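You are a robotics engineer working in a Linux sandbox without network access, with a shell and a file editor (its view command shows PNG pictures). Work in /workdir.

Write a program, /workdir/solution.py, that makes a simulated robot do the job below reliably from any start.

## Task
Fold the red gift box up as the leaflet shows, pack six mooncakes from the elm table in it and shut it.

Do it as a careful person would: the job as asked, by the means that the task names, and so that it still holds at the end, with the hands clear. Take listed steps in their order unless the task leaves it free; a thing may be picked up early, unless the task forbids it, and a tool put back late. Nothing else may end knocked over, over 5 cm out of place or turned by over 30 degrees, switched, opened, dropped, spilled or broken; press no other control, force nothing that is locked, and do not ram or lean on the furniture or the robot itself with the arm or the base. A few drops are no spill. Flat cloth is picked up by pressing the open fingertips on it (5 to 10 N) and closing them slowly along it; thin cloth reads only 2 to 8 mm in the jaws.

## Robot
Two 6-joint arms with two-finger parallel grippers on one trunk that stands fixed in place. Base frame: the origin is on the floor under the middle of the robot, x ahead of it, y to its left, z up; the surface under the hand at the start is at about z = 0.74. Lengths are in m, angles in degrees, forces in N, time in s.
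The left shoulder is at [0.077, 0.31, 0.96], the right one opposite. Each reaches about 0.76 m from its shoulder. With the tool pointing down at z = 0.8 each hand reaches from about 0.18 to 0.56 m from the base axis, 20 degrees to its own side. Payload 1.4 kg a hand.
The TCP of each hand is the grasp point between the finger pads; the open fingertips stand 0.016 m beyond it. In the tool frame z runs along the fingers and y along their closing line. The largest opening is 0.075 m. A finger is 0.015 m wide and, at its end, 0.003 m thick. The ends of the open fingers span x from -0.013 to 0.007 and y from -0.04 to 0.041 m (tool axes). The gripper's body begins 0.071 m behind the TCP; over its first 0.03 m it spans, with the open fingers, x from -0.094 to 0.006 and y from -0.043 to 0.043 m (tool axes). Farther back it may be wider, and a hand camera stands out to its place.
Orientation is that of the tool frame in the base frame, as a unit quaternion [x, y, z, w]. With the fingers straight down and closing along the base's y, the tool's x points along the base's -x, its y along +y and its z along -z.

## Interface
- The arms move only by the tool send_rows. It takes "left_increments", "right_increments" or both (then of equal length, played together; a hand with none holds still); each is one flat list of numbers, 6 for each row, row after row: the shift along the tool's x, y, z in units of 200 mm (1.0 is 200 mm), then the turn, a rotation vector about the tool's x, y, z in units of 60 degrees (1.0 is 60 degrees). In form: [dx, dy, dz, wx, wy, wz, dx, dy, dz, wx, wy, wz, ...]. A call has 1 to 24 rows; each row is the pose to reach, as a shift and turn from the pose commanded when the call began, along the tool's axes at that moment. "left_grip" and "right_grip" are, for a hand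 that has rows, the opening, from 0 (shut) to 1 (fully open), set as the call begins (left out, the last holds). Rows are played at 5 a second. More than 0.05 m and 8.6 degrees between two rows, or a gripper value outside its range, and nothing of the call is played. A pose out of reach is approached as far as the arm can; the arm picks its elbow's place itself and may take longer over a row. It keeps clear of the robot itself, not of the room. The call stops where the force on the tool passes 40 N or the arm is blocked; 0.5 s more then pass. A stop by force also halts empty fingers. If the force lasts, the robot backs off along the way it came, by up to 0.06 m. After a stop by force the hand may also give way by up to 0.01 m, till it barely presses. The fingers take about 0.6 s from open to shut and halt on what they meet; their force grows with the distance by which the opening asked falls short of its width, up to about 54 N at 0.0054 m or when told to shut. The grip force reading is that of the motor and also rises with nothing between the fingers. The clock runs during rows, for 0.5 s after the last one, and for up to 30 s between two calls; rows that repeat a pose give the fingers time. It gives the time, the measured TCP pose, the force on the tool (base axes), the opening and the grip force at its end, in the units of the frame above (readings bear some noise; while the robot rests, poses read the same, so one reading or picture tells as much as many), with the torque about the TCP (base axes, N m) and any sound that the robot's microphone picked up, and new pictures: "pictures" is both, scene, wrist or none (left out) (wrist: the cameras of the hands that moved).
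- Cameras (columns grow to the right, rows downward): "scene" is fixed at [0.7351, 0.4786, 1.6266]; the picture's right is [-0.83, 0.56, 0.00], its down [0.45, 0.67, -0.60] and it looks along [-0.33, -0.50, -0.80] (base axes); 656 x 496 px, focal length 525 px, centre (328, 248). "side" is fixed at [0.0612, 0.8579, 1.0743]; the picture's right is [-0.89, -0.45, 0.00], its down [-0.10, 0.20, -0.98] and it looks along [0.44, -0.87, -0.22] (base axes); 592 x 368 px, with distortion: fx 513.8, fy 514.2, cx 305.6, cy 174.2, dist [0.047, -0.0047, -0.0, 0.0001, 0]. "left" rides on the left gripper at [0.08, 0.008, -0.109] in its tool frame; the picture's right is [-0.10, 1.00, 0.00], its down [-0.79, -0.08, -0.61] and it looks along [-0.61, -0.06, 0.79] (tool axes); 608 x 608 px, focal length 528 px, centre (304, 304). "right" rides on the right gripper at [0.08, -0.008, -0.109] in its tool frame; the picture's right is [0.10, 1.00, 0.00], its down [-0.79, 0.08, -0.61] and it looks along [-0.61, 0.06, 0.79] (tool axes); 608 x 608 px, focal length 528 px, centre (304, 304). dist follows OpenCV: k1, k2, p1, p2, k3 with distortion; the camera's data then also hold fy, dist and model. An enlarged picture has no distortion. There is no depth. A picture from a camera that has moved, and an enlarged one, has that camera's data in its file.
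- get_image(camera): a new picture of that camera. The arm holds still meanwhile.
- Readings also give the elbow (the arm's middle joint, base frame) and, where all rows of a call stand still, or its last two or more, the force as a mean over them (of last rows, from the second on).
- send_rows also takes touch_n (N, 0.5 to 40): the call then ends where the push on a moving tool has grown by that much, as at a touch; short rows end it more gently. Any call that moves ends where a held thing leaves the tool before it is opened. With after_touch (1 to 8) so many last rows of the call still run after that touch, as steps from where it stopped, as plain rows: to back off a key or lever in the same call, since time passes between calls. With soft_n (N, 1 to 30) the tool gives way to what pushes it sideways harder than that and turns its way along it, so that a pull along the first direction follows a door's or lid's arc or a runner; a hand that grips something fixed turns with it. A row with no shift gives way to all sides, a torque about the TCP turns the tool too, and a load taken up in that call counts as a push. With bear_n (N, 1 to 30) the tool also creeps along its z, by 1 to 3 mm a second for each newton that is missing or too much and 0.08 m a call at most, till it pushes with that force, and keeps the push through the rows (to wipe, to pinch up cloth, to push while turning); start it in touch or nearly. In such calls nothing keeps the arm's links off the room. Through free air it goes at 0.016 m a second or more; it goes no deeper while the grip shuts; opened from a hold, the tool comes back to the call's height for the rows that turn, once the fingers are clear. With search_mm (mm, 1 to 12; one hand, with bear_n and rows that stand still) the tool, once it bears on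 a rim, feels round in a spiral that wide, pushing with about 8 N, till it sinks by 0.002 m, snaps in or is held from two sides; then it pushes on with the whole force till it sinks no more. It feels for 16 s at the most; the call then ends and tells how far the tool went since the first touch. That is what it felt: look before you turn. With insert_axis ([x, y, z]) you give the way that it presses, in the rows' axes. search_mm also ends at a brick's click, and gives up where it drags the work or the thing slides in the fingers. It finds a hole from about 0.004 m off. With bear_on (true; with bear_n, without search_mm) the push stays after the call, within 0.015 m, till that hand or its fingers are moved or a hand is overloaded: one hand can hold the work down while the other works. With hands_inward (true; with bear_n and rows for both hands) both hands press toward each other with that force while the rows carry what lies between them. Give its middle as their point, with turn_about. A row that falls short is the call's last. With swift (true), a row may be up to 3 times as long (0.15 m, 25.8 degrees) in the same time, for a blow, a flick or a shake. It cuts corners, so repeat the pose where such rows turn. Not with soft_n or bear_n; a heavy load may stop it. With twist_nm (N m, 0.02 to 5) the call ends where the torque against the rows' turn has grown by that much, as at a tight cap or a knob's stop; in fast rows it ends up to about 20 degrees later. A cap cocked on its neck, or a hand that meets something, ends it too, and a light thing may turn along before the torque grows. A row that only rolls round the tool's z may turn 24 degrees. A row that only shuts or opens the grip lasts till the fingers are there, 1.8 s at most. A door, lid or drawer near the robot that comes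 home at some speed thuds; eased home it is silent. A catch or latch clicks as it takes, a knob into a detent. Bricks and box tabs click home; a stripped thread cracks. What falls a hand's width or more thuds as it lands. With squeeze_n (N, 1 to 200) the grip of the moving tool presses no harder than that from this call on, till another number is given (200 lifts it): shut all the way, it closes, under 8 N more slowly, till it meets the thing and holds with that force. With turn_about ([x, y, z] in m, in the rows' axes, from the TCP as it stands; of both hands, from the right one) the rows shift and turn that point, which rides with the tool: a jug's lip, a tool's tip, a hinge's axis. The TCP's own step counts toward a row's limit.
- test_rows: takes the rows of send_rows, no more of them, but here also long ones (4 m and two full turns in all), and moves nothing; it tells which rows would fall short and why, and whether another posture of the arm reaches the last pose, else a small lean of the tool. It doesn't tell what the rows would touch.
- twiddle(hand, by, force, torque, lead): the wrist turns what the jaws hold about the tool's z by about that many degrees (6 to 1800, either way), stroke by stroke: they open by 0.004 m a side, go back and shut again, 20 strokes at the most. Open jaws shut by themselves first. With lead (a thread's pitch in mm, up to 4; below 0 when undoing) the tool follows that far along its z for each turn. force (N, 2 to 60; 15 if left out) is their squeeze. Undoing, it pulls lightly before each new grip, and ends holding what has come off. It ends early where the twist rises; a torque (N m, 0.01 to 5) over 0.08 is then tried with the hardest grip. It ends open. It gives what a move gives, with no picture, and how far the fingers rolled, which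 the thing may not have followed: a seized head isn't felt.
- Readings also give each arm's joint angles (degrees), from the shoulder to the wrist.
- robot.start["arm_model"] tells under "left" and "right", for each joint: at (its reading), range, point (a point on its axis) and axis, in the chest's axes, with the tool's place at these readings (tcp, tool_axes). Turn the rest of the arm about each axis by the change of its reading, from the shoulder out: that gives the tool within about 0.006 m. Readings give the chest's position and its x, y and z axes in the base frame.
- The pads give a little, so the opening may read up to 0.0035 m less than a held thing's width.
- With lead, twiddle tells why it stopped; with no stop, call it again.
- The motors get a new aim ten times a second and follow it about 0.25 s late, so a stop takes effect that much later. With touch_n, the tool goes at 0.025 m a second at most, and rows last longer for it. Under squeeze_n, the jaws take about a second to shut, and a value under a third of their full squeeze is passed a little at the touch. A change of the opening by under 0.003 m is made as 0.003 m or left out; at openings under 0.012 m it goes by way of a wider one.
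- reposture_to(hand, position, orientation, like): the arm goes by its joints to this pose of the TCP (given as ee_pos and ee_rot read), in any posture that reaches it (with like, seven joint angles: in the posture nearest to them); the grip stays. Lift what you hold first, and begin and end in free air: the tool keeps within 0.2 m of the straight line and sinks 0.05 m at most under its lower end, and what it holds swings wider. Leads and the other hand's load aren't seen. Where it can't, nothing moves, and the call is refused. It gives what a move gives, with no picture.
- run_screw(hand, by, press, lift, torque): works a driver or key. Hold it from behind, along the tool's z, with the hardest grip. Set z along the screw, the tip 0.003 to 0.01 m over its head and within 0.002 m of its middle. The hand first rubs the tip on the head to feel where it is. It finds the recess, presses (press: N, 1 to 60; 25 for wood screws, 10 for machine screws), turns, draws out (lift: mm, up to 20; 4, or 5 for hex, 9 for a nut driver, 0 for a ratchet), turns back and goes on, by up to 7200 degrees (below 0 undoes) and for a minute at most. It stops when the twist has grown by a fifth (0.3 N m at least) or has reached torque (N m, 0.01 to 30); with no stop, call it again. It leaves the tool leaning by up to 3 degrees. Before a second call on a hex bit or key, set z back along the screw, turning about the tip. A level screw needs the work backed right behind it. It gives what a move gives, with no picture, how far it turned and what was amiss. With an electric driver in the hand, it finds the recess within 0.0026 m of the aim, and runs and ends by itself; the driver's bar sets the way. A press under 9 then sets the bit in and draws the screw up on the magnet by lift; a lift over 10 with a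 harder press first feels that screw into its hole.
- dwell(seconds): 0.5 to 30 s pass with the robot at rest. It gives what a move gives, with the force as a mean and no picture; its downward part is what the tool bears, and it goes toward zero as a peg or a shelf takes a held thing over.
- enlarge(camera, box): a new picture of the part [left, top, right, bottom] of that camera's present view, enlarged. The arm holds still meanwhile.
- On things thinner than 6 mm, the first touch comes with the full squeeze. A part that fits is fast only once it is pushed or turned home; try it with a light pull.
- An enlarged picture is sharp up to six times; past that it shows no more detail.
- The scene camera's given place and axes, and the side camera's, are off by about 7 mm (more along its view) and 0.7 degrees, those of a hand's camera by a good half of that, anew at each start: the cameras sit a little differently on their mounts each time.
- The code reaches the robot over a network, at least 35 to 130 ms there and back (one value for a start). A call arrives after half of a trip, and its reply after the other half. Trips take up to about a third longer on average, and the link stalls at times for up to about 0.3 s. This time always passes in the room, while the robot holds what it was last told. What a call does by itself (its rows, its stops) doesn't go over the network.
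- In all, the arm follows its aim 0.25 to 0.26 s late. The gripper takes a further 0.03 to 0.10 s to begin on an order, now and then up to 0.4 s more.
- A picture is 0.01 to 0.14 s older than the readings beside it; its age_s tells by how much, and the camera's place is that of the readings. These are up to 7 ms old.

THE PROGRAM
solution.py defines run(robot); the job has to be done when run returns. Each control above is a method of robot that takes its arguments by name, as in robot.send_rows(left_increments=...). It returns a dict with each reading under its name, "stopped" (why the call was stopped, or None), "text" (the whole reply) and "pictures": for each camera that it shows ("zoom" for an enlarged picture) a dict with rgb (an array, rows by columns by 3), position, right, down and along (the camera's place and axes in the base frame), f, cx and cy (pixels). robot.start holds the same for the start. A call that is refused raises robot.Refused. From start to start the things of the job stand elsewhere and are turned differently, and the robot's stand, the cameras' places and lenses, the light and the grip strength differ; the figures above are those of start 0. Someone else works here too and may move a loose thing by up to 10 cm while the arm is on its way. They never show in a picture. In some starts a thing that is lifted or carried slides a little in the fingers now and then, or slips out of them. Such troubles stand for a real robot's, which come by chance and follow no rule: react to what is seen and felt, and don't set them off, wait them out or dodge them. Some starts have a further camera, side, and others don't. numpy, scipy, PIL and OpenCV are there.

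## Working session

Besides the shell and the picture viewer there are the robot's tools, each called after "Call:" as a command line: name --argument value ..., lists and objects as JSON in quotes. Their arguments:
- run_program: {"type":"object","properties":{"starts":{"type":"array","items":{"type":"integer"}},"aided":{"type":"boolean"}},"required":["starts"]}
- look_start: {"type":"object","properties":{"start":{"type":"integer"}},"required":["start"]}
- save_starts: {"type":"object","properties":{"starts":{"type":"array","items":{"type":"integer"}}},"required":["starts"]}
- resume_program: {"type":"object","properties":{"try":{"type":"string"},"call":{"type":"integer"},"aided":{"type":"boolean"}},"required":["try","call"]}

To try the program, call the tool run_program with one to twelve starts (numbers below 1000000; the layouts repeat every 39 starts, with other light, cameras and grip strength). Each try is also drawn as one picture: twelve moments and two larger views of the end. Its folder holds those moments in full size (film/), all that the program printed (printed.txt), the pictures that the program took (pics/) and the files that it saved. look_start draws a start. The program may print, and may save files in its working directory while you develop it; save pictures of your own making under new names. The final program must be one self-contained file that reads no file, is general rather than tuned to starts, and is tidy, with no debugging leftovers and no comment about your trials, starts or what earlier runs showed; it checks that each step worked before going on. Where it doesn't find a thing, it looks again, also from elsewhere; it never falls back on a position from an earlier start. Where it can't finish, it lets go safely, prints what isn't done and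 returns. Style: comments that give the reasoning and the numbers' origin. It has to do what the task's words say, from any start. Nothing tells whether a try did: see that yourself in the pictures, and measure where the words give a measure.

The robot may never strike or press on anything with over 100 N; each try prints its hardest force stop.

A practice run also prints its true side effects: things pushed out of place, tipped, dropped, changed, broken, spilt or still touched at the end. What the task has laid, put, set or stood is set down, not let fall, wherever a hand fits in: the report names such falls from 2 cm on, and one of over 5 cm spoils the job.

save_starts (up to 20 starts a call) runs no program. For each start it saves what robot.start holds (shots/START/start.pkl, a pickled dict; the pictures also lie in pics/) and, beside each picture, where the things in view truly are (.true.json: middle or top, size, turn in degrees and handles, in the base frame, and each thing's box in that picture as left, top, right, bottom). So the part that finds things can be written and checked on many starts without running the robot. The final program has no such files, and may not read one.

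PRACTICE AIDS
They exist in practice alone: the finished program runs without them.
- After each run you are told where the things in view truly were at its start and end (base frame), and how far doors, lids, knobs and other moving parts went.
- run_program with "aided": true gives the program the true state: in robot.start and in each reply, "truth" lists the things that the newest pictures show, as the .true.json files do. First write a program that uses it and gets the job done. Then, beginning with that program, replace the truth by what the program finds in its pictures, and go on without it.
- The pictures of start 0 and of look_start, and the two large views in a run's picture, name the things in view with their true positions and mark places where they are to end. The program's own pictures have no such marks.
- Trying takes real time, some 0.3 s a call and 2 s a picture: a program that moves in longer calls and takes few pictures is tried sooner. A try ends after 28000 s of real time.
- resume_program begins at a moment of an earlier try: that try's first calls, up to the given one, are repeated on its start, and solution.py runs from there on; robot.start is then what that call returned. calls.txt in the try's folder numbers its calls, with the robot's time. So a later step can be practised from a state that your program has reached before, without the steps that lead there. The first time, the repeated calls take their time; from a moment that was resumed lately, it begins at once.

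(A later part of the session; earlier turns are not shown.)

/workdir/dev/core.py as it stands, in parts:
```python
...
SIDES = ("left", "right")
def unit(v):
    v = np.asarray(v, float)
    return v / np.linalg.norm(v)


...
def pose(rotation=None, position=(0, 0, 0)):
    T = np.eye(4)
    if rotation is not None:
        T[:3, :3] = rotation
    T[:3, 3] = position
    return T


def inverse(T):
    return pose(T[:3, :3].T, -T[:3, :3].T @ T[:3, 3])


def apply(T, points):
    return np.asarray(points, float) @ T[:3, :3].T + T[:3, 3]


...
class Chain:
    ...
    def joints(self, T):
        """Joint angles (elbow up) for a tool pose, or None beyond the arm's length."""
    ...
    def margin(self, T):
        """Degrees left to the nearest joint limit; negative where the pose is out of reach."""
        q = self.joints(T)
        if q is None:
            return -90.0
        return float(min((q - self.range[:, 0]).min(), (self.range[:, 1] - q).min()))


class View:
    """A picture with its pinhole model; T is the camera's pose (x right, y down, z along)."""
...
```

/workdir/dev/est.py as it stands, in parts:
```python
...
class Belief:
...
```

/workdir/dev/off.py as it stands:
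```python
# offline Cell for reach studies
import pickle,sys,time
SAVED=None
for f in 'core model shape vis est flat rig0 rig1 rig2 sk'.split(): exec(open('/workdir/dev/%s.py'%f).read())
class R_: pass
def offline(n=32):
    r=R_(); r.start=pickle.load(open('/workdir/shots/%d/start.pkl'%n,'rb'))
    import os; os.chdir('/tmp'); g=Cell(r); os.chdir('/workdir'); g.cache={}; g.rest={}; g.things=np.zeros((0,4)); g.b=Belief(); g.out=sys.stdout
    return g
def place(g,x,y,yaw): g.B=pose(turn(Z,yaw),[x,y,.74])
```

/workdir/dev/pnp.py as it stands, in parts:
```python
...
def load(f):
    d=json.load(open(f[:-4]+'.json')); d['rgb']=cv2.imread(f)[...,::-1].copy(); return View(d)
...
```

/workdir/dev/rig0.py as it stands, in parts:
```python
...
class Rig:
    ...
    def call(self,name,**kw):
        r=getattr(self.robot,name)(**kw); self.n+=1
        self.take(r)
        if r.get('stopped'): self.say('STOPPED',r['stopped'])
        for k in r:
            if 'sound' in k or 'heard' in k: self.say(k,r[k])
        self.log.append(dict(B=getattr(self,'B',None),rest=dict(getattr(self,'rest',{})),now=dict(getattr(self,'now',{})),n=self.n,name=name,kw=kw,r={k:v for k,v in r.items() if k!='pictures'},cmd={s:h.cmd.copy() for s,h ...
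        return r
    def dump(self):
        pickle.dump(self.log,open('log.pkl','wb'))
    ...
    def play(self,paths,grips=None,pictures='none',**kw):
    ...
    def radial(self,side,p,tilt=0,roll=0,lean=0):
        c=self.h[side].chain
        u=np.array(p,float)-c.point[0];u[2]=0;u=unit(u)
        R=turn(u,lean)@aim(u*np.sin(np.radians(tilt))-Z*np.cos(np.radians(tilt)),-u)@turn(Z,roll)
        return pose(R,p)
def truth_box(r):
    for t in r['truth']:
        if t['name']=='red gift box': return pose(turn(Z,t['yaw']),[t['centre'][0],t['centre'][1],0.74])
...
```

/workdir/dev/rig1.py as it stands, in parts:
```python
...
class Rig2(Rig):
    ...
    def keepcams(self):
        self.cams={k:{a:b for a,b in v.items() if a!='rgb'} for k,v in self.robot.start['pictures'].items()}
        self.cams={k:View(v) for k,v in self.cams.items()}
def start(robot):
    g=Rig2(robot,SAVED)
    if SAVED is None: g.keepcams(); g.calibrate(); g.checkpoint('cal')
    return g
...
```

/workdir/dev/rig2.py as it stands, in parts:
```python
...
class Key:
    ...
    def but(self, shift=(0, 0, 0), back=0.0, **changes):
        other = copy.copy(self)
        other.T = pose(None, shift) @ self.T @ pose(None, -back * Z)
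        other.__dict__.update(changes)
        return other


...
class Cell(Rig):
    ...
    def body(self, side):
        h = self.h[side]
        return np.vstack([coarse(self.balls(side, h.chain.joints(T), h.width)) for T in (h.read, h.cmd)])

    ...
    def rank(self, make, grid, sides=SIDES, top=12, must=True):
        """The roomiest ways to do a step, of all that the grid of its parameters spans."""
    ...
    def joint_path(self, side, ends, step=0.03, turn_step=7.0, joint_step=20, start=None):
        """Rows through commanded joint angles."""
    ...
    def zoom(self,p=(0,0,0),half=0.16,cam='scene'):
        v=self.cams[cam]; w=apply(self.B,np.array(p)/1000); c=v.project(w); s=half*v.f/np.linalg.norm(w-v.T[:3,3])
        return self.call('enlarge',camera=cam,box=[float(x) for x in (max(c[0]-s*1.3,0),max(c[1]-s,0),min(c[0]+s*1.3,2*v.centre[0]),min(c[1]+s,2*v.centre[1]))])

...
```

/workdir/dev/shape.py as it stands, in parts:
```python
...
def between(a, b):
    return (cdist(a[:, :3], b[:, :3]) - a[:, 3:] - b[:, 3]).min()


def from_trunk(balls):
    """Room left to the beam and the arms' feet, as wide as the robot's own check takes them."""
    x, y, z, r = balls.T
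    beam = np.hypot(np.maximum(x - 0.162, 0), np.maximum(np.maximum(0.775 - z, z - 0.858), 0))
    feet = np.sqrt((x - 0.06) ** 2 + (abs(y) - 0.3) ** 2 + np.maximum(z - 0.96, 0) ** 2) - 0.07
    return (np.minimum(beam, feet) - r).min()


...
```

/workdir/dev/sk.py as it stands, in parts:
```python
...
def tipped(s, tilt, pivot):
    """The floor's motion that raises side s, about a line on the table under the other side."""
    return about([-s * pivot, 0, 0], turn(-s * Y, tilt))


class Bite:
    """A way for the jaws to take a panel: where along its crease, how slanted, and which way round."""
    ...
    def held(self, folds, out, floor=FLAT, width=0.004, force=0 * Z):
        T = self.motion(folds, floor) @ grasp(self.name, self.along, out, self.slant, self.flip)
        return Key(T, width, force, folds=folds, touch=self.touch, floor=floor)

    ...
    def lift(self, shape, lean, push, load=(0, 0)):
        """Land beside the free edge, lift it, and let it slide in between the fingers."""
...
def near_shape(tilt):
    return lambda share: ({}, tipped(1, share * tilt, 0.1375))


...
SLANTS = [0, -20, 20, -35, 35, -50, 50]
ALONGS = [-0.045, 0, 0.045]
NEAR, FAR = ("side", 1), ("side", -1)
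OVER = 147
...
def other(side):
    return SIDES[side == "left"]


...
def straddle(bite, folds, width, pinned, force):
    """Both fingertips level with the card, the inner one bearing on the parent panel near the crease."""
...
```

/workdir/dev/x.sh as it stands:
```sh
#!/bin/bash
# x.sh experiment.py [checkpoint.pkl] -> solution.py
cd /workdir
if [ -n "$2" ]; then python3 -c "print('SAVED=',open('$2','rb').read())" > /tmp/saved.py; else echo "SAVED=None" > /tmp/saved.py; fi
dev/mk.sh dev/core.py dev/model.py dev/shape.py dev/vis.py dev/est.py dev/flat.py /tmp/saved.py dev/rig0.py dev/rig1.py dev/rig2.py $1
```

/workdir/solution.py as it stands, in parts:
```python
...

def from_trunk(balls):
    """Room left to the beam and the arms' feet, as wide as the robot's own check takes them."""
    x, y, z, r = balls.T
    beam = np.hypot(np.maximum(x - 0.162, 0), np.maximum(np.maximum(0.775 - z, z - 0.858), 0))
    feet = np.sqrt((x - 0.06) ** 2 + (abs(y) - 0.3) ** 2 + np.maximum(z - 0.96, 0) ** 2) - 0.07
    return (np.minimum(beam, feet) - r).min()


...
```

View /workdir/view/a.png

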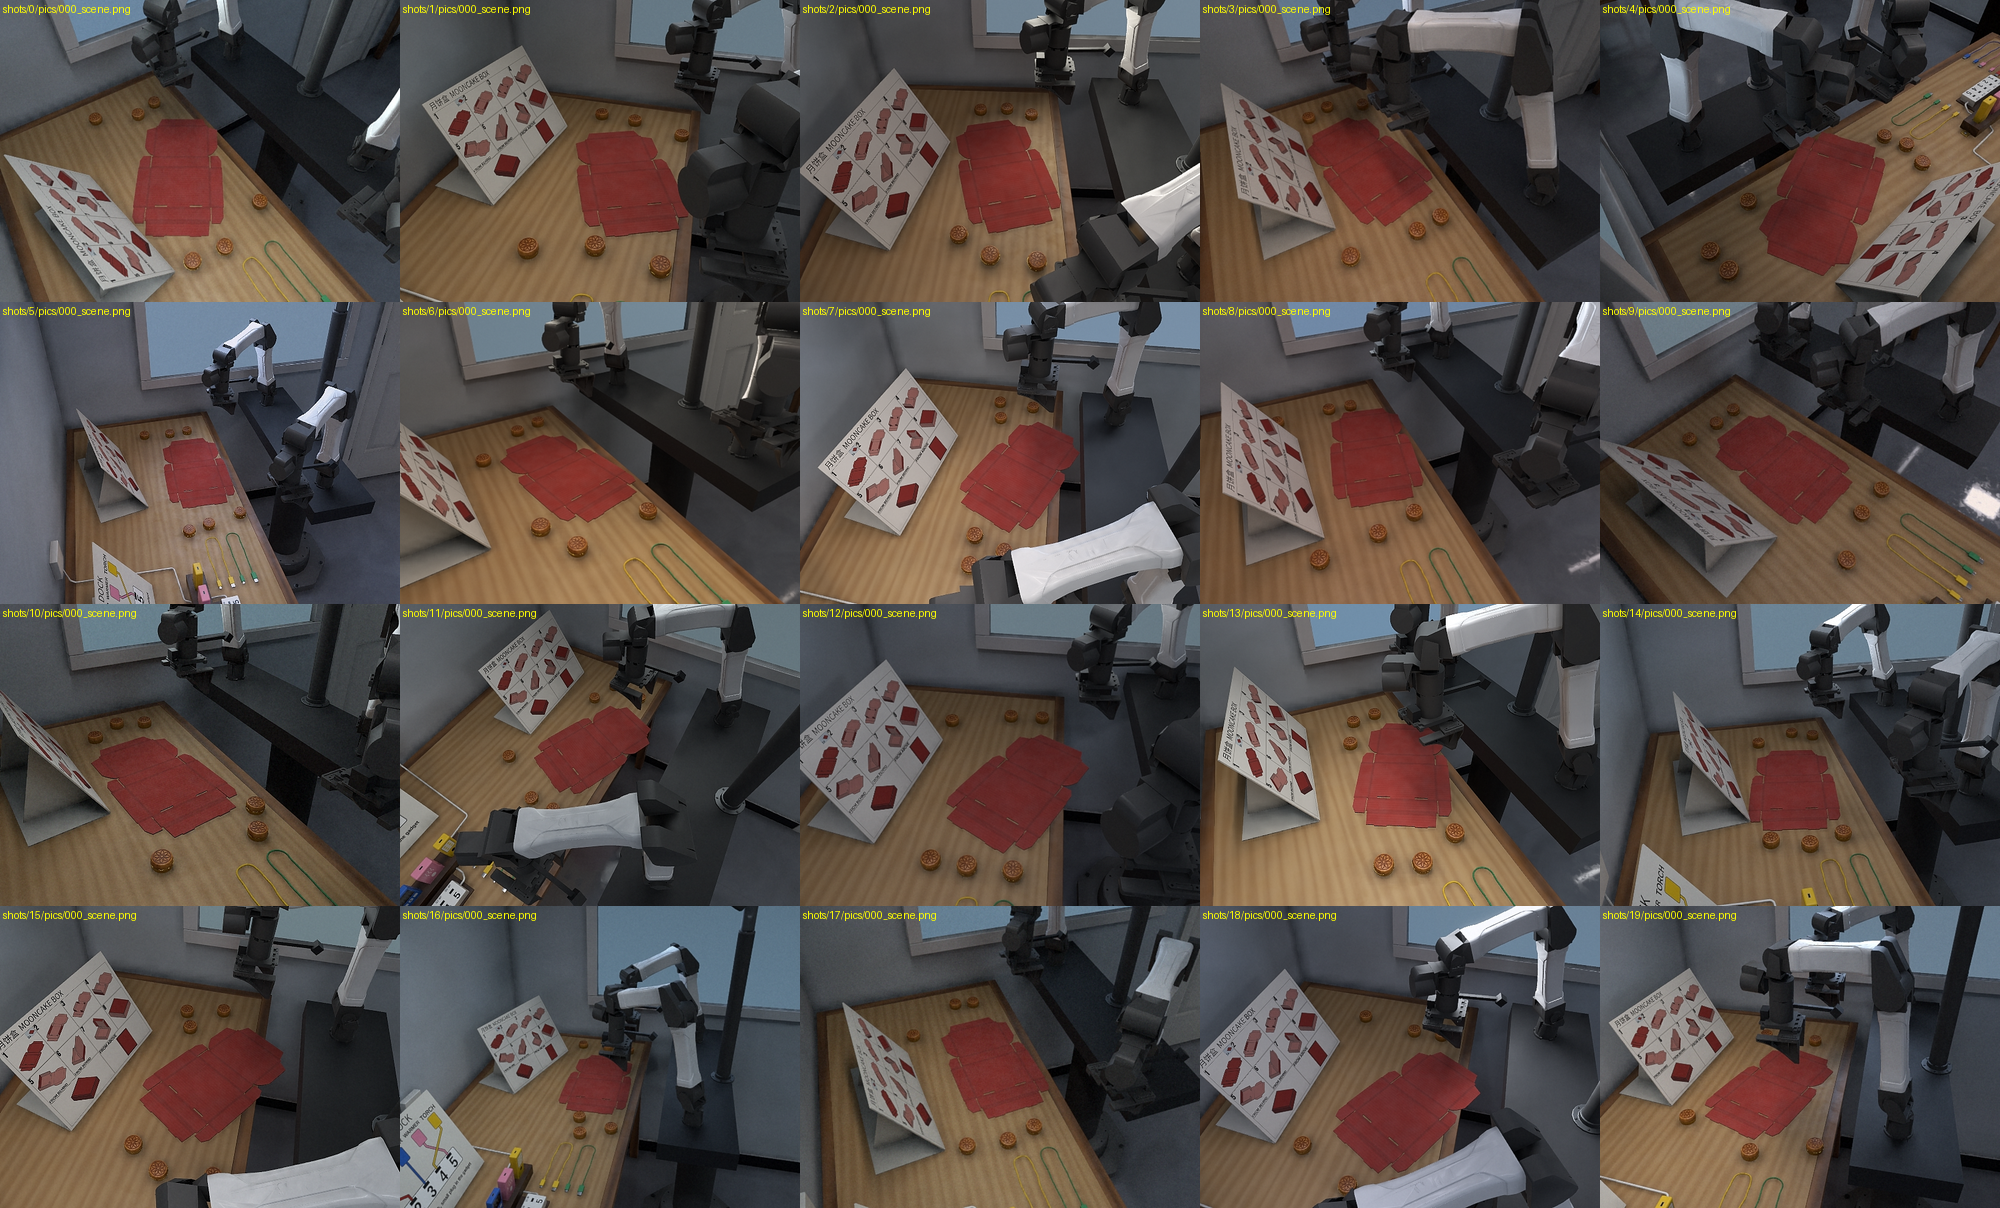

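View /workdir/view/b.png

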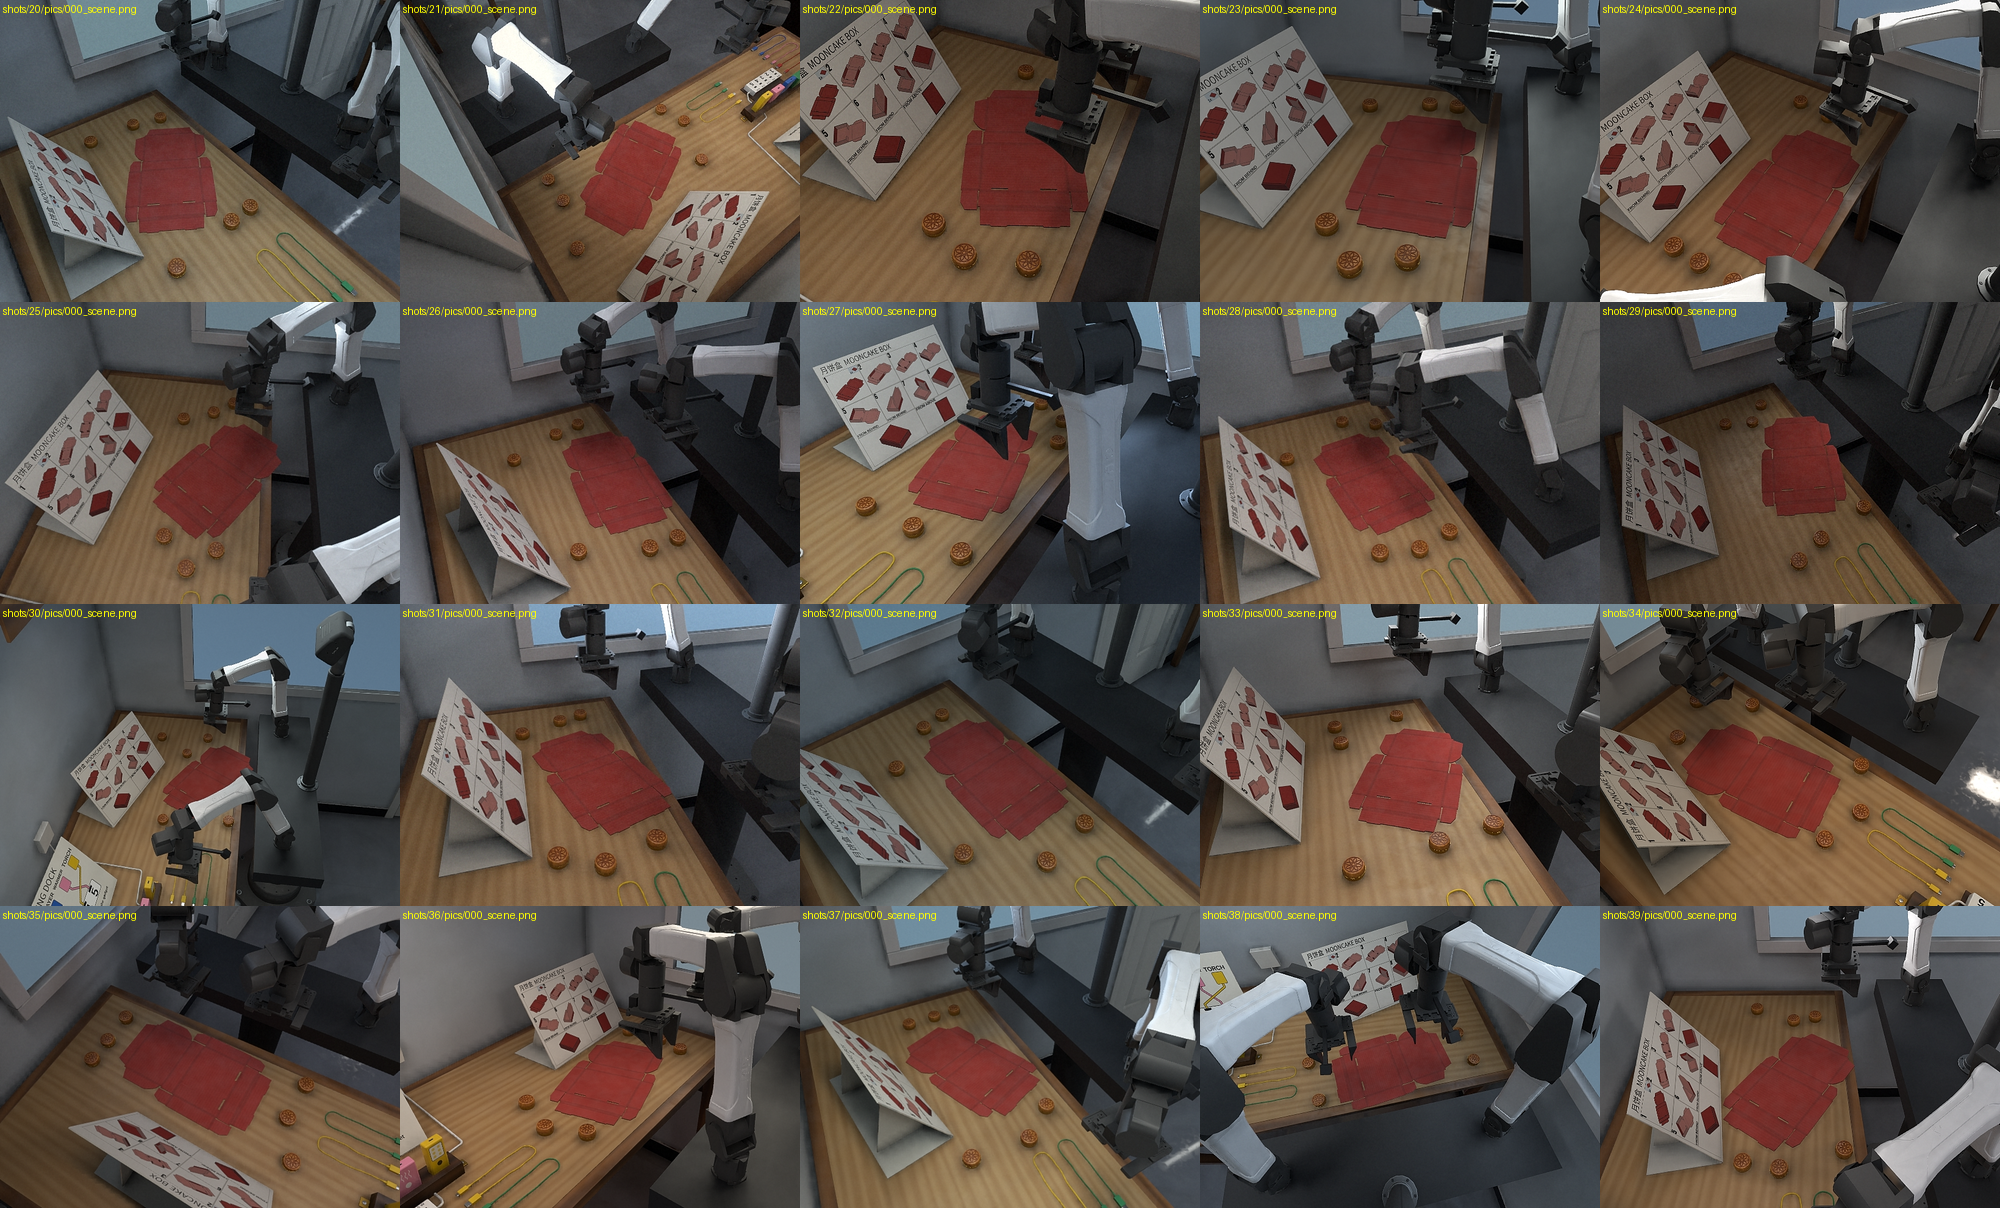

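```bash
cd /workdir; cat > dev/study.py <<'E'
exec(open('/workdir/dev/off.py').read()); exec(open('/workdir/dev/sk2.py').read())
g=offline(32); g.say=lambda *a:None
def top(make,grid,side):
    f=g.rank(make,grid,[side],top=1,must=False)
    return f[0][0] if f else -2
def near(tl,*how):
    b=Bite(NEAR,*how); k=b.lift(near_shape(tl[0]),tl[1],4)
    return [k[2],k[-2],k[4],b.held({NEAR:20,FAR:48},0.022,tipped(1,48,0.0964))]
def near2(tl,*how): return [Bite(NEAR,*how).held({NEAR:OVER},0.022,force=-4*Z)]+near(tl,*how)
def far(*how):
    b=Bite(FAR,*how)
    return [straddle(b,{},0.066,0.012,-8*Z),b.held({FAR:OVER},0.017,force=-4*Z),b.held({FAR:90},0.017),b.held({FAR:90},0.06,width=0.03)]
def front(lean,*how):
    b=Bite("inner",*how); k=b.lift(front_shape,lean,4.5,(4,2.5))
    return [k[2],k[-2],k[4]]+[b.held({"front":f,"rim":r,"inner":i},0.024,force=-p*Z) for f,r,i,p in ((78,32,20,20),(45,62,16,12),(15,95,15,6))]
def lid(lean,*how):
    b=Bite("flap",*how); k=b.lift(lid_shape,lean,4,(1.5,0.5))
    return [k[2],k[-2],k[4],b.held({"back":60,"lid":25},0.017,force=12*Z),b.held({"back":30,"lid":26},0.06,width=0.03)]
def flp(low,*how):
    b=Bite("flap",*how)
    def at(e,angle,**k): return b.held({"back":e/2,"lid":e/2,"flap":angle},0.017,**k)
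    return [at(50,0),at(low,108,force=2*Y-2*Z),at(45,66,width=0.025).but(back=0.045)]
out=open('/workdir/dev/study.txt','w')
print('x y yaw | nearlift L R | nearover L R | far L R | ears L: fn ff bn bf | R: fn ff bn bf | front lid wingN wingF flap',file=out,flush=True)
for x in (.36,.42,.48):
  for y in (-.05,.02,.09):
    for yaw in (150,165,180,195,210):
        place(g,x,y,yaw); o=[]
        g.rest={}; g.cache={}
        for m in (near,near2): o+=[top(m,[[(30,30),(38,22)],[0,-0.03,0.03],[-30,30],[1,-1]],s) for s in SIDES]+['|']
        g.rest={NEAR:85,FAR:25}; o+=[top(far,[ALONGS,SLANTS,[1,-1]],s) for s in SIDES]+['|']
        g.rest={NEAR:85,FAR:85}
        for side in SIDES:
            o+=[top(functools.partial(ear_keys,g,(e,s)),[[0,12,24,36],[1,-1],[-5,14,30]],side) for e in('front ear','back ear') for s in(1,-1)]+['|']
        g.rest.update({(e,s):85 for e in('front ear','back ear') for s in(1,-1)})
        o.append(top(front,[[12,20],[0,-0.018,0.018],[-30,30],[1,-1]],'left'))
        g.rest.update(front=90,rim=80,inner=99)
        o.append(top(lid,[[14,22],[0,-0.04,0.04],[-30,30],[1,-1]],'right'))
        g.rest.update(back=31,lid=22)
        o+=[top(functools.partial(wing_keys,g,s),[[25,45,55,65,80],[1,-1],[0,25,50],[31,21,41]],'right') for s in(1,-1)]
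        g.rest.update({('wing',1):86,('wing',-1):86})
        o.append(top(flp,[[10,20,30],[0,-0.04,0.04],SLANTS,[1,-1]],'right'))
        print('%.2f %5.2f %d |'%(x,y,yaw),' '.join(v if isinstance(v,str) else '%3d'%round(min(v,1)*10) for v in o),file=out,flush=True)
E
(OMP_NUM_THREADS=1 OPENBLAS_NUM_THREADS=1 nohup python3 dev/study.py > /tmp/study.log 2>&1 &)
(nohup bash -c 'sleep 60; ps aux --sort=-%cpu | head -20 > /tmp/ps.txt' >/dev/null 2>&1 &)
cat > dev/e55.py <<'E'
def run(robot):
    g=Cell(robot,None); g.cache={}; g.rest={}; g.things=np.zeros((0,4)); g.keepcams(); g.b=Belief(); g.B=truth_box(robot.start)
    rng=np.random.default_rng(1); data=[]
    def joint(side,T,**k):
        h=g.h[side]; p=g.joint_path(side,[h.chain.joints(T)],.04,7.5); return g.play({side:p+p[-1:]},**k)
    def keep(cam,r):
        p=dict(r['pictures'][cam]); data.append(dict(cam=cam,pic=p,read={s:h.read for s,h in g.h.items()},width={s:h.width for s,h in g.h.items()},truth=r.get('truth')))
    try:
        for side,sg in (('left',1),('right',-1)): joint(side,g.radial(side,[0.2,0.45*sg,0.97]))
        keep('scene',g.call('get_image',camera='scene'))
        keep('zoom',g.zoom((0,60,0),.25))
        for side,sg in (('left',1),('right',-1)):
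            h=g.h[side]; mount=inverse(pose(Rotation.from_quat(robot.start[side+'_ee_rot']).as_matrix(),robot.start[side+'_ee_pos']))@View(robot.start['pictures'][side]).T
            n=0
            while n<13:
                target=apply(g.B,[rng.uniform(-.08,.08),rng.uniform(-.1,.2),0])
                R=g.radial(side,target,rng.uniform(-5,45),rng.uniform(-100,100),rng.uniform(-35,35))[:3,:3]
                ray=R@mount[:3,:3]@unit([0,-.27,1]); T=pose(R,target-ray*rng.uniform(.25,.36)-R@mount[:3,3])
                if h.chain.margin(T)<10 or T[2,3]<.85 or T[0,3]>g.B[0,3]+.05 or T[1,3]*sg<-.12: continue
                path=g.joint_path(side,[h.chain.joints(T)],.04,7.5)
                balls=np.vstack([g.balls(side,h.chain.joints(P_),.075) for P_ in path])
                if (balls[:,2]-balls[:,3]).min()<.80 or from_trunk(balls[:-8][np.arange(len(balls)-8)%100<92])<.01 or balls[:,0].max()>g.B[0,3]+.16 or between(balls,g.body(other(side)))<.12: continue
                r=joint(side,T,pictures='wrist'); n+=1
                keep(side,r)
                if n%4==0: g.call('dwell',seconds=1.5)
            joint(side,g.radial(side,[0.2,0.45*sg,0.97]))
    finally:
        g.dump(); pickle.dump(dict(start=robot.start,data=data),open('data.pkl','wb'))
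E
dev/x.sh "dev/sk.py dev/e55.py"
```

```text
(no output)
```

Call:
run_program --starts '[35,37,4,36,30,23]' --aided true

```text
start 35: the simulator could not run this start; take another

start 37: the simulator could not run this start; take another

start 4: the simulator could not run this start; take another

start 36: the simulator could not run this start; take another

start 30: the simulator could not run this start; take another

start 23: the simulator could not run this start; take another
```

```bash
cd /workdir; cat /tmp/ps.txt | cut -c1-200; cat dev/study.txt; cat /tmp/study.log
```

```text
USER       PID %CPU %MEM    VSZ   RSS TTY      STAT START   TIME COMMAND
agent    10906 25.0  0.1   7112  4204 ?        R    19:19   0:00 ps aux --sort=-%cpu
root     10575  0.5  0.0      0     0 ?        I    19:02   0:05 [kdamond.0]
root         1  0.5  0.4  72736 17308 ?        S<Ll 09:29   2:57 /process_api --firecracker-init --addr 0.0.0.0:2024 --max-ws-buffer-size 32768 --block-local-connections --log-vsock-port 5002 --contro
root      1780  0.0  0.0      0     0 ?        I    09:58   0:05 [kworker/0:0-virtio_vsock]
root        15  0.0  0.0      0     0 ?        I    09:29   0:03 [rcu_preempt]
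root     10578  0.0  0.0      0     0 ?        I    19:02   0:00 [kworker/1:0-mm_percpu_wq]
root        41  0.0  0.0      0     0 ?        S    09:29   0:02 [kcompactd0]
agent      448  0.0  0.1   5976  5024 ?        Ss   09:29   0:02 bash /dev/fd/3
root       447  0.0  0.0   1392  1096 ?        S    09:29   0:02 line_io_tools/binary_backend --uid 1000 --gid 1000 --startup-timeout 60 --env {"AWS_CA_BUNDLE": "/etc/ssl/certs/ca-certificates.crt", "
x y yaw | nearlift L R | nearover L R | far L R | ears L: fn ff bn bf | R: fn ff bn bf | front lid wingN wingF flap
0.36 -0.05 150 |  10   3 | -20   3 | -20  10 |  10  10   3 -20 | -20  -3 -10   9 |  10  -4  -5   5   5
0.36 -0.05 165 |  10  10 | -16  10 |  10   3 |  10  10   5 -20 |  -8 -20   6  10 |  10  -1  -4   2  10
0.36 -0.05 180 |  10   9 |   4   4 |  10   1 |  10  10  -1 -20 |  10 -20  10  10 |   7  10  -9 -12  10
0.36 -0.05 195 |  10   8 |  10  -6 |  10   1 |  -2  10 -20 -20 |  10 -20  10  10 |  -8  10  -3 -14  10
0.36 -0.05 210 |   4   9 |   4 -13 |  10  -6 | -20  -3 -20 -20 |   3   6  10  10 | -20  10 -11 -20  10
0.36  0.02 150 |  10   4 | -16   4 |  10  10 |  10  10   3 -20 | -20 -20 -20   0 |  10  -3  -5   5   2
0.36  0.02 165 |  10  10 |  -7  10 |  10   5 |  10  10  10 -20 | -20 -20   3  10 |  10   1  -1   5   8
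0.36  0.02 180 |  10  10 |   4   4 |  10   0 |  10  10   4 -20 |   1 -20  10  10 |  10  10   1  -5  10
0.36  0.02 195 |  10  10 |  10 -13 |  10   1 |   6  10 -10 -20 |   5 -20  10  10 |   7  10  -1 -14  10
0.36  0.02 210 |   3  10 |   3 -20 |  10 -13 | -12   5 -20 -20 |   3 -20  10  10 |  -4  10 -11 -20  10
0.36  0.09 150 |   9  -4 | -10  -4 |  10  10 |  10  10   3  10 | -20 -20 -20  -7 |  10  -2  -5   5   1
0.36  0.09 165 |   5   9 |  -6   9 |  10   3 |  10  10  10   5 | -20 -20 -12   7 |  10   3  -1   5   8
0.36  0.09 180 |   6  10 |   3   2 |  10  -5 |  10  10  10   3 | -20 -20  10   3 |   8  10   5  -5  10
0.36  0.09 195 |   9  10 |   9 -20 |  10   1 |   6  10   1   7 |   5 -20  10 -20 |   5  10   5 -14  10
0.36  0.09 210 |   3  10 |   3 -20 |  10 -20 |   0  10 -20   1 |   3 -20  10 -20 |   1  10 -12 -20  10
0.42 -0.05 150 |  10  10 | -20  10 | -20   9 |  10 -20  10 -20 | -20 -20  -2  10 |  10   2   5   5   6
0.42 -0.05 165 |  10  10 | -20   9 | -20  -2 |  10 -20  10 -20 |  -2 -20  10  10 |  10   9   8  -5  10
0.42 -0.05 180 |  10  10 | -20 -15 |  10   1 |  10 -20 -20 -20 |  10 -20  10  10 |   6  10   5 -14  10
0.42 -0.05 195 |  10  10 |  10 -20 |  10   0 |   0   4 -20 -20 |  10 -20  10  10 | -15  10 -11 -20  10
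0.42 -0.05 210 |  10  10 |  10 -20 |  10 -20 | -20   0 -20 -20 |  10 -20  10  10 | -20  10 -12 -20  10
0.42  0.02 150 |  10  10 | -20  10 | -20   7 |  10   8  10 -20 | -20 -20 -20   3 |  10   4   5   5   5
0.42  0.02 165 |  10  10 | -20  10 |  -1  -5 |  10  10  10 -20 | -20 -20   4  10 |  10   9   8  -5  10
0.42  0.02 180 |  10  10 | -20 -20 |  10   1 |  10  10  10 -20 |   7 -20  10 -20 |  10  10   5 -15  10
0.42  0.02 195 |  10  10 |  10 -20 |  10 -20 |  10  10  -4 -20 |  10 -20  10 -20 |   4  10  -6 -20  10
0.42  0.02 210 |  10  10 |  10 -20 |  10 -20 |  -8   8 -20 -20 |  10 -20  10 -20 |  -6  10 -12 -20  10
0.42  0.09 150 |  10   8 | -20   8 |   3  10 |  10  10  10  10 | -20 -20 -20  -4 |  10   7   5   5   3
0.42  0.09 165 |  10  10 | -16  10 |  10  -1 |  10  10  10 -20 | -20 -20  -9 -20 |  10  10   8  -5   8
0.42  0.09 180 |  10  10 | -11 -20 |  10  -4 |  10  10  10 -20 | -20 -20  10 -20 |  10  10   5 -20  10
0.42  0.09 195 |  10  10 |   6 -20 |  10 -20 |  10  10   2 -20 | -20 -20  10 -20 |  10  10  -3 -20  10
0.42  0.09 210 |  10  10 |  10 -20 |  10 -20 |   6  10 -12 -20 |  10 -20  10 -20 |   4  10 -14 -20  10
0.48 -0.05 150 |  10  10 | -20  10 | -20  -2 |  10 -20   9 -20 | -20 -20  -2   9 | -20   8   8  -5  10
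0.48 -0.05 165 |  10  10 | -20 -20 | -20  -1 |  10 -20 -20 -20 | -20 -20  10 -20 |  10  10   5 -20  10
0.48 -0.05 180 |  10  10 | -20 -20 | -20  -4 |  10 -20 -20 -20 |  10 -20  10 -20 | -20  10   1 -20  10
0.48 -0.05 195 |  10  10 | -20 -20 |  10 -20 |   1 -20 -20 -20 |  10 -20  10 -20 | -20  10 -12 -20  10
0.48 -0.05 210 |   9  10 |   9 -20 |  10 -20 | -20 -20 -20 -20 |  10 -20  10 -20 | -20 -20 -20 -20  10
0.48  0.02 150 |  10  10 | -20  10 | -20   3 |  10 -20  10 -20 | -20 -20 -16 -20 | -20  10   7  -1   5
0.48  0.02 165 |  10  10 | -20 -20 | -20  -5 |  10 -20  10 -20 | -20 -20   4 -20 |  10  10   5 -20  10
0.48  0.02 180 |  10  10 | -20 -20 |  -1 -20 |  10 -20  10 -20 | -20 -20  10 -20 |  10  10   5 -20  10
0.48  0.02 195 |  10  10 | -20 -20 |  10 -20 |  10 -20 -20 -20 |   9 -20  10 -20 |  -5  10 -12 -20  10
0.48  0.02 210 |  10  10 |  10 -20 |  10 -20 |  -6   6 -20 -20 |  10 -20  10 -20 | -13 -20 -14 -20  10
0.48  0.09 150 |  10 -20 | -20 -20 | -20   7 |  10 -20  10 -20 | -20 -20 -20 -20 |  10  10   5   5   5
0.48  0.09 165 |  10   9 | -20 -20 | -20  -4 |  10   9  10 -20 | -20 -20  -3 -20 |  10  10   5 -20  10
0.48  0.09 180 |  10  10 | -20 -20 |  -1 -20 |  10   9  10 -20 | -20 -20  10 -20 |  10  10   5 -20  10
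0.48  0.09 195 |  10  10 | -20 -20 |  10 -20 |  10   8   7 -20 | -20 -20  10 -20 |  10  10  -8 -20  10
0.48  0.09 210 |  10  10 |  10 -20 |  10 -20 |   5  10 -20 -20 | -20 -20  10 -20 |  -5 -20 -14 -20  10
```

```bash
cd /workdir; ls -d runs/* | sort -V | tail -8; ps aux --sort=-%cpu | head -8 | cut -c1-160; for d in $(ls -d runs/* | sort -V | tail -6); do echo $d; ls $d | head; done; cat > /tmp/t.py <<'E'
exec(open('/workdir/dev/off.py').read())
g=offline(35); side='left'; h=g.h[side]
b=g.balls(side,h.q,.075); print(len(b))
balls=np.vstack([b]*12)
print(from_trunk(balls[:-8][np.arange(len(balls)-8)%100<92]), from_trunk(b[:-8]), (b[:,2]-b[:,3]).min())
E
python3 /tmp/t.py
```

```text
runs/085_start32
runs/086_start32
runs/087_start4
runs/087_start23
runs/087_start30
runs/087_start35
runs/087_start36
runs/087_start37
USER       PID %CPU %MEM    VSZ   RSS TTY      STAT START   TIME COMMAND
agent    11069 20.0  0.1   7112  4236 ?        R    03:06   0:00 ps aux --sort=-%cpu
root         1  0.6  0.3  68052 13976 ?        S<Ll Dec28   6:39 /process_api --firecracker-init --addr 0.0.0.0:2024 --max-ws-buffer-size 32768 --block-local-co
root     10966  0.2  0.0      0     0 ?        I    03:05   0:00 [kdamond.0]
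root     10925  0.0  0.0      0     0 ?        I    03:05   0:00 [kworker/0:2-events]
root      1780  0.0  0.0      0     0 ?        I    Dec28   0:08 [kworker/0:0-cgroup_pidlist_destroy]
root     10578  0.0  0.0      0     0 ?        I    Dec28   0:03 [kworker/1:0-events]
runs/087_start4
out.txt
pics
printed.txt
solution.py
runs/087_start23
out.txt
pics
printed.txt
solution.py
runs/087_start30
out.txt
pics
printed.txt
solution.py
runs/087_start35
out.txt
pics
printed.txt
solution.py
runs/087_start36
out.txt
pics
printed.txt
solution.py
runs/087_start37
out.txt
pics
printed.txt
solution.py
107
-0.03687634417746726 0.17333794225467333 0.9841697861322205
```

```bash
cd /workdir
cat > dev/dog.py <<'E'
import threading as _th, time as _tm, os as _os, sys as _sys, faulthandler as _fh
def _dog(limit):
    t0=_tm.time()
    while True:
        _tm.sleep(5)
        if _tm.time()-t0>limit or _tm.process_time()>max(120,limit/6):
            with open('dog.txt','w') as f: _fh.dump_traceback(f)
            _os._exit(1)
_th.Thread(target=_dog,args=(LIMIT,),daemon=True).start()
E
cat > dev/mock0.py <<'E'
import pickle,sys,os,time
src=open('/workdir/solution.py').read(); os.makedirs('/tmp/mock',exist_ok=True); os.chdir('/tmp/mock'); exec(src)
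import json
class M:
    def __init__(s,n):
        s.start=pickle.load(open('/workdir/shots/%d/start.pkl'%n,'rb')); s.start['truth']=json.load(open('/workdir/shots/%d/pics/000_scene.true.json'%n))['things']; s.n=0
    def __getattr__(s,k):
        def f(**kw):
            s.n+=1; p=dict(s.start['pictures']); p['zoom']=p['scene']
            return {'stopped':None,'pictures':p}
        return f
for n in map(int,sys.argv[1:]):
    m=M(n); t=time.time(); run(m); print(n,m.n,time.time()-t)
E
python3 - <<'E'
s=open('/workdir/dev/e55.py').read()
s=s.replace("while n<13:","for _ in range(1500):\n                if n>=13: break")
s=s.replace("balls=np.vstack([g.balls(side,h.chain.joints(P_),.075) for P_ in path])","balls=np.vstack([g.balls(side,h.chain.joints(P_),.075)[:-8] for P_ in path])")
s=s.replace("from_trunk(balls[:-8][np.arange(len(balls)-8)%100<92])","from_trunk(balls)")
open('/workdir/dev/e55.py','w').write(s)
E
echo "LIMIT=900" > /tmp/limit.py; dev/x.sh "/tmp/limit.py dev/dog.py dev/sk.py dev/e55.py"; timeout 200 python3 dev/mock0.py 35 37 4 36 30 23
```

```text
35 38 3.345674753189087
37 38 3.021068572998047
4 38 3.22268009185791
36 39 2.8731796741485596
30 39 1.5700328350067139
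23 38 4.466329336166382
```

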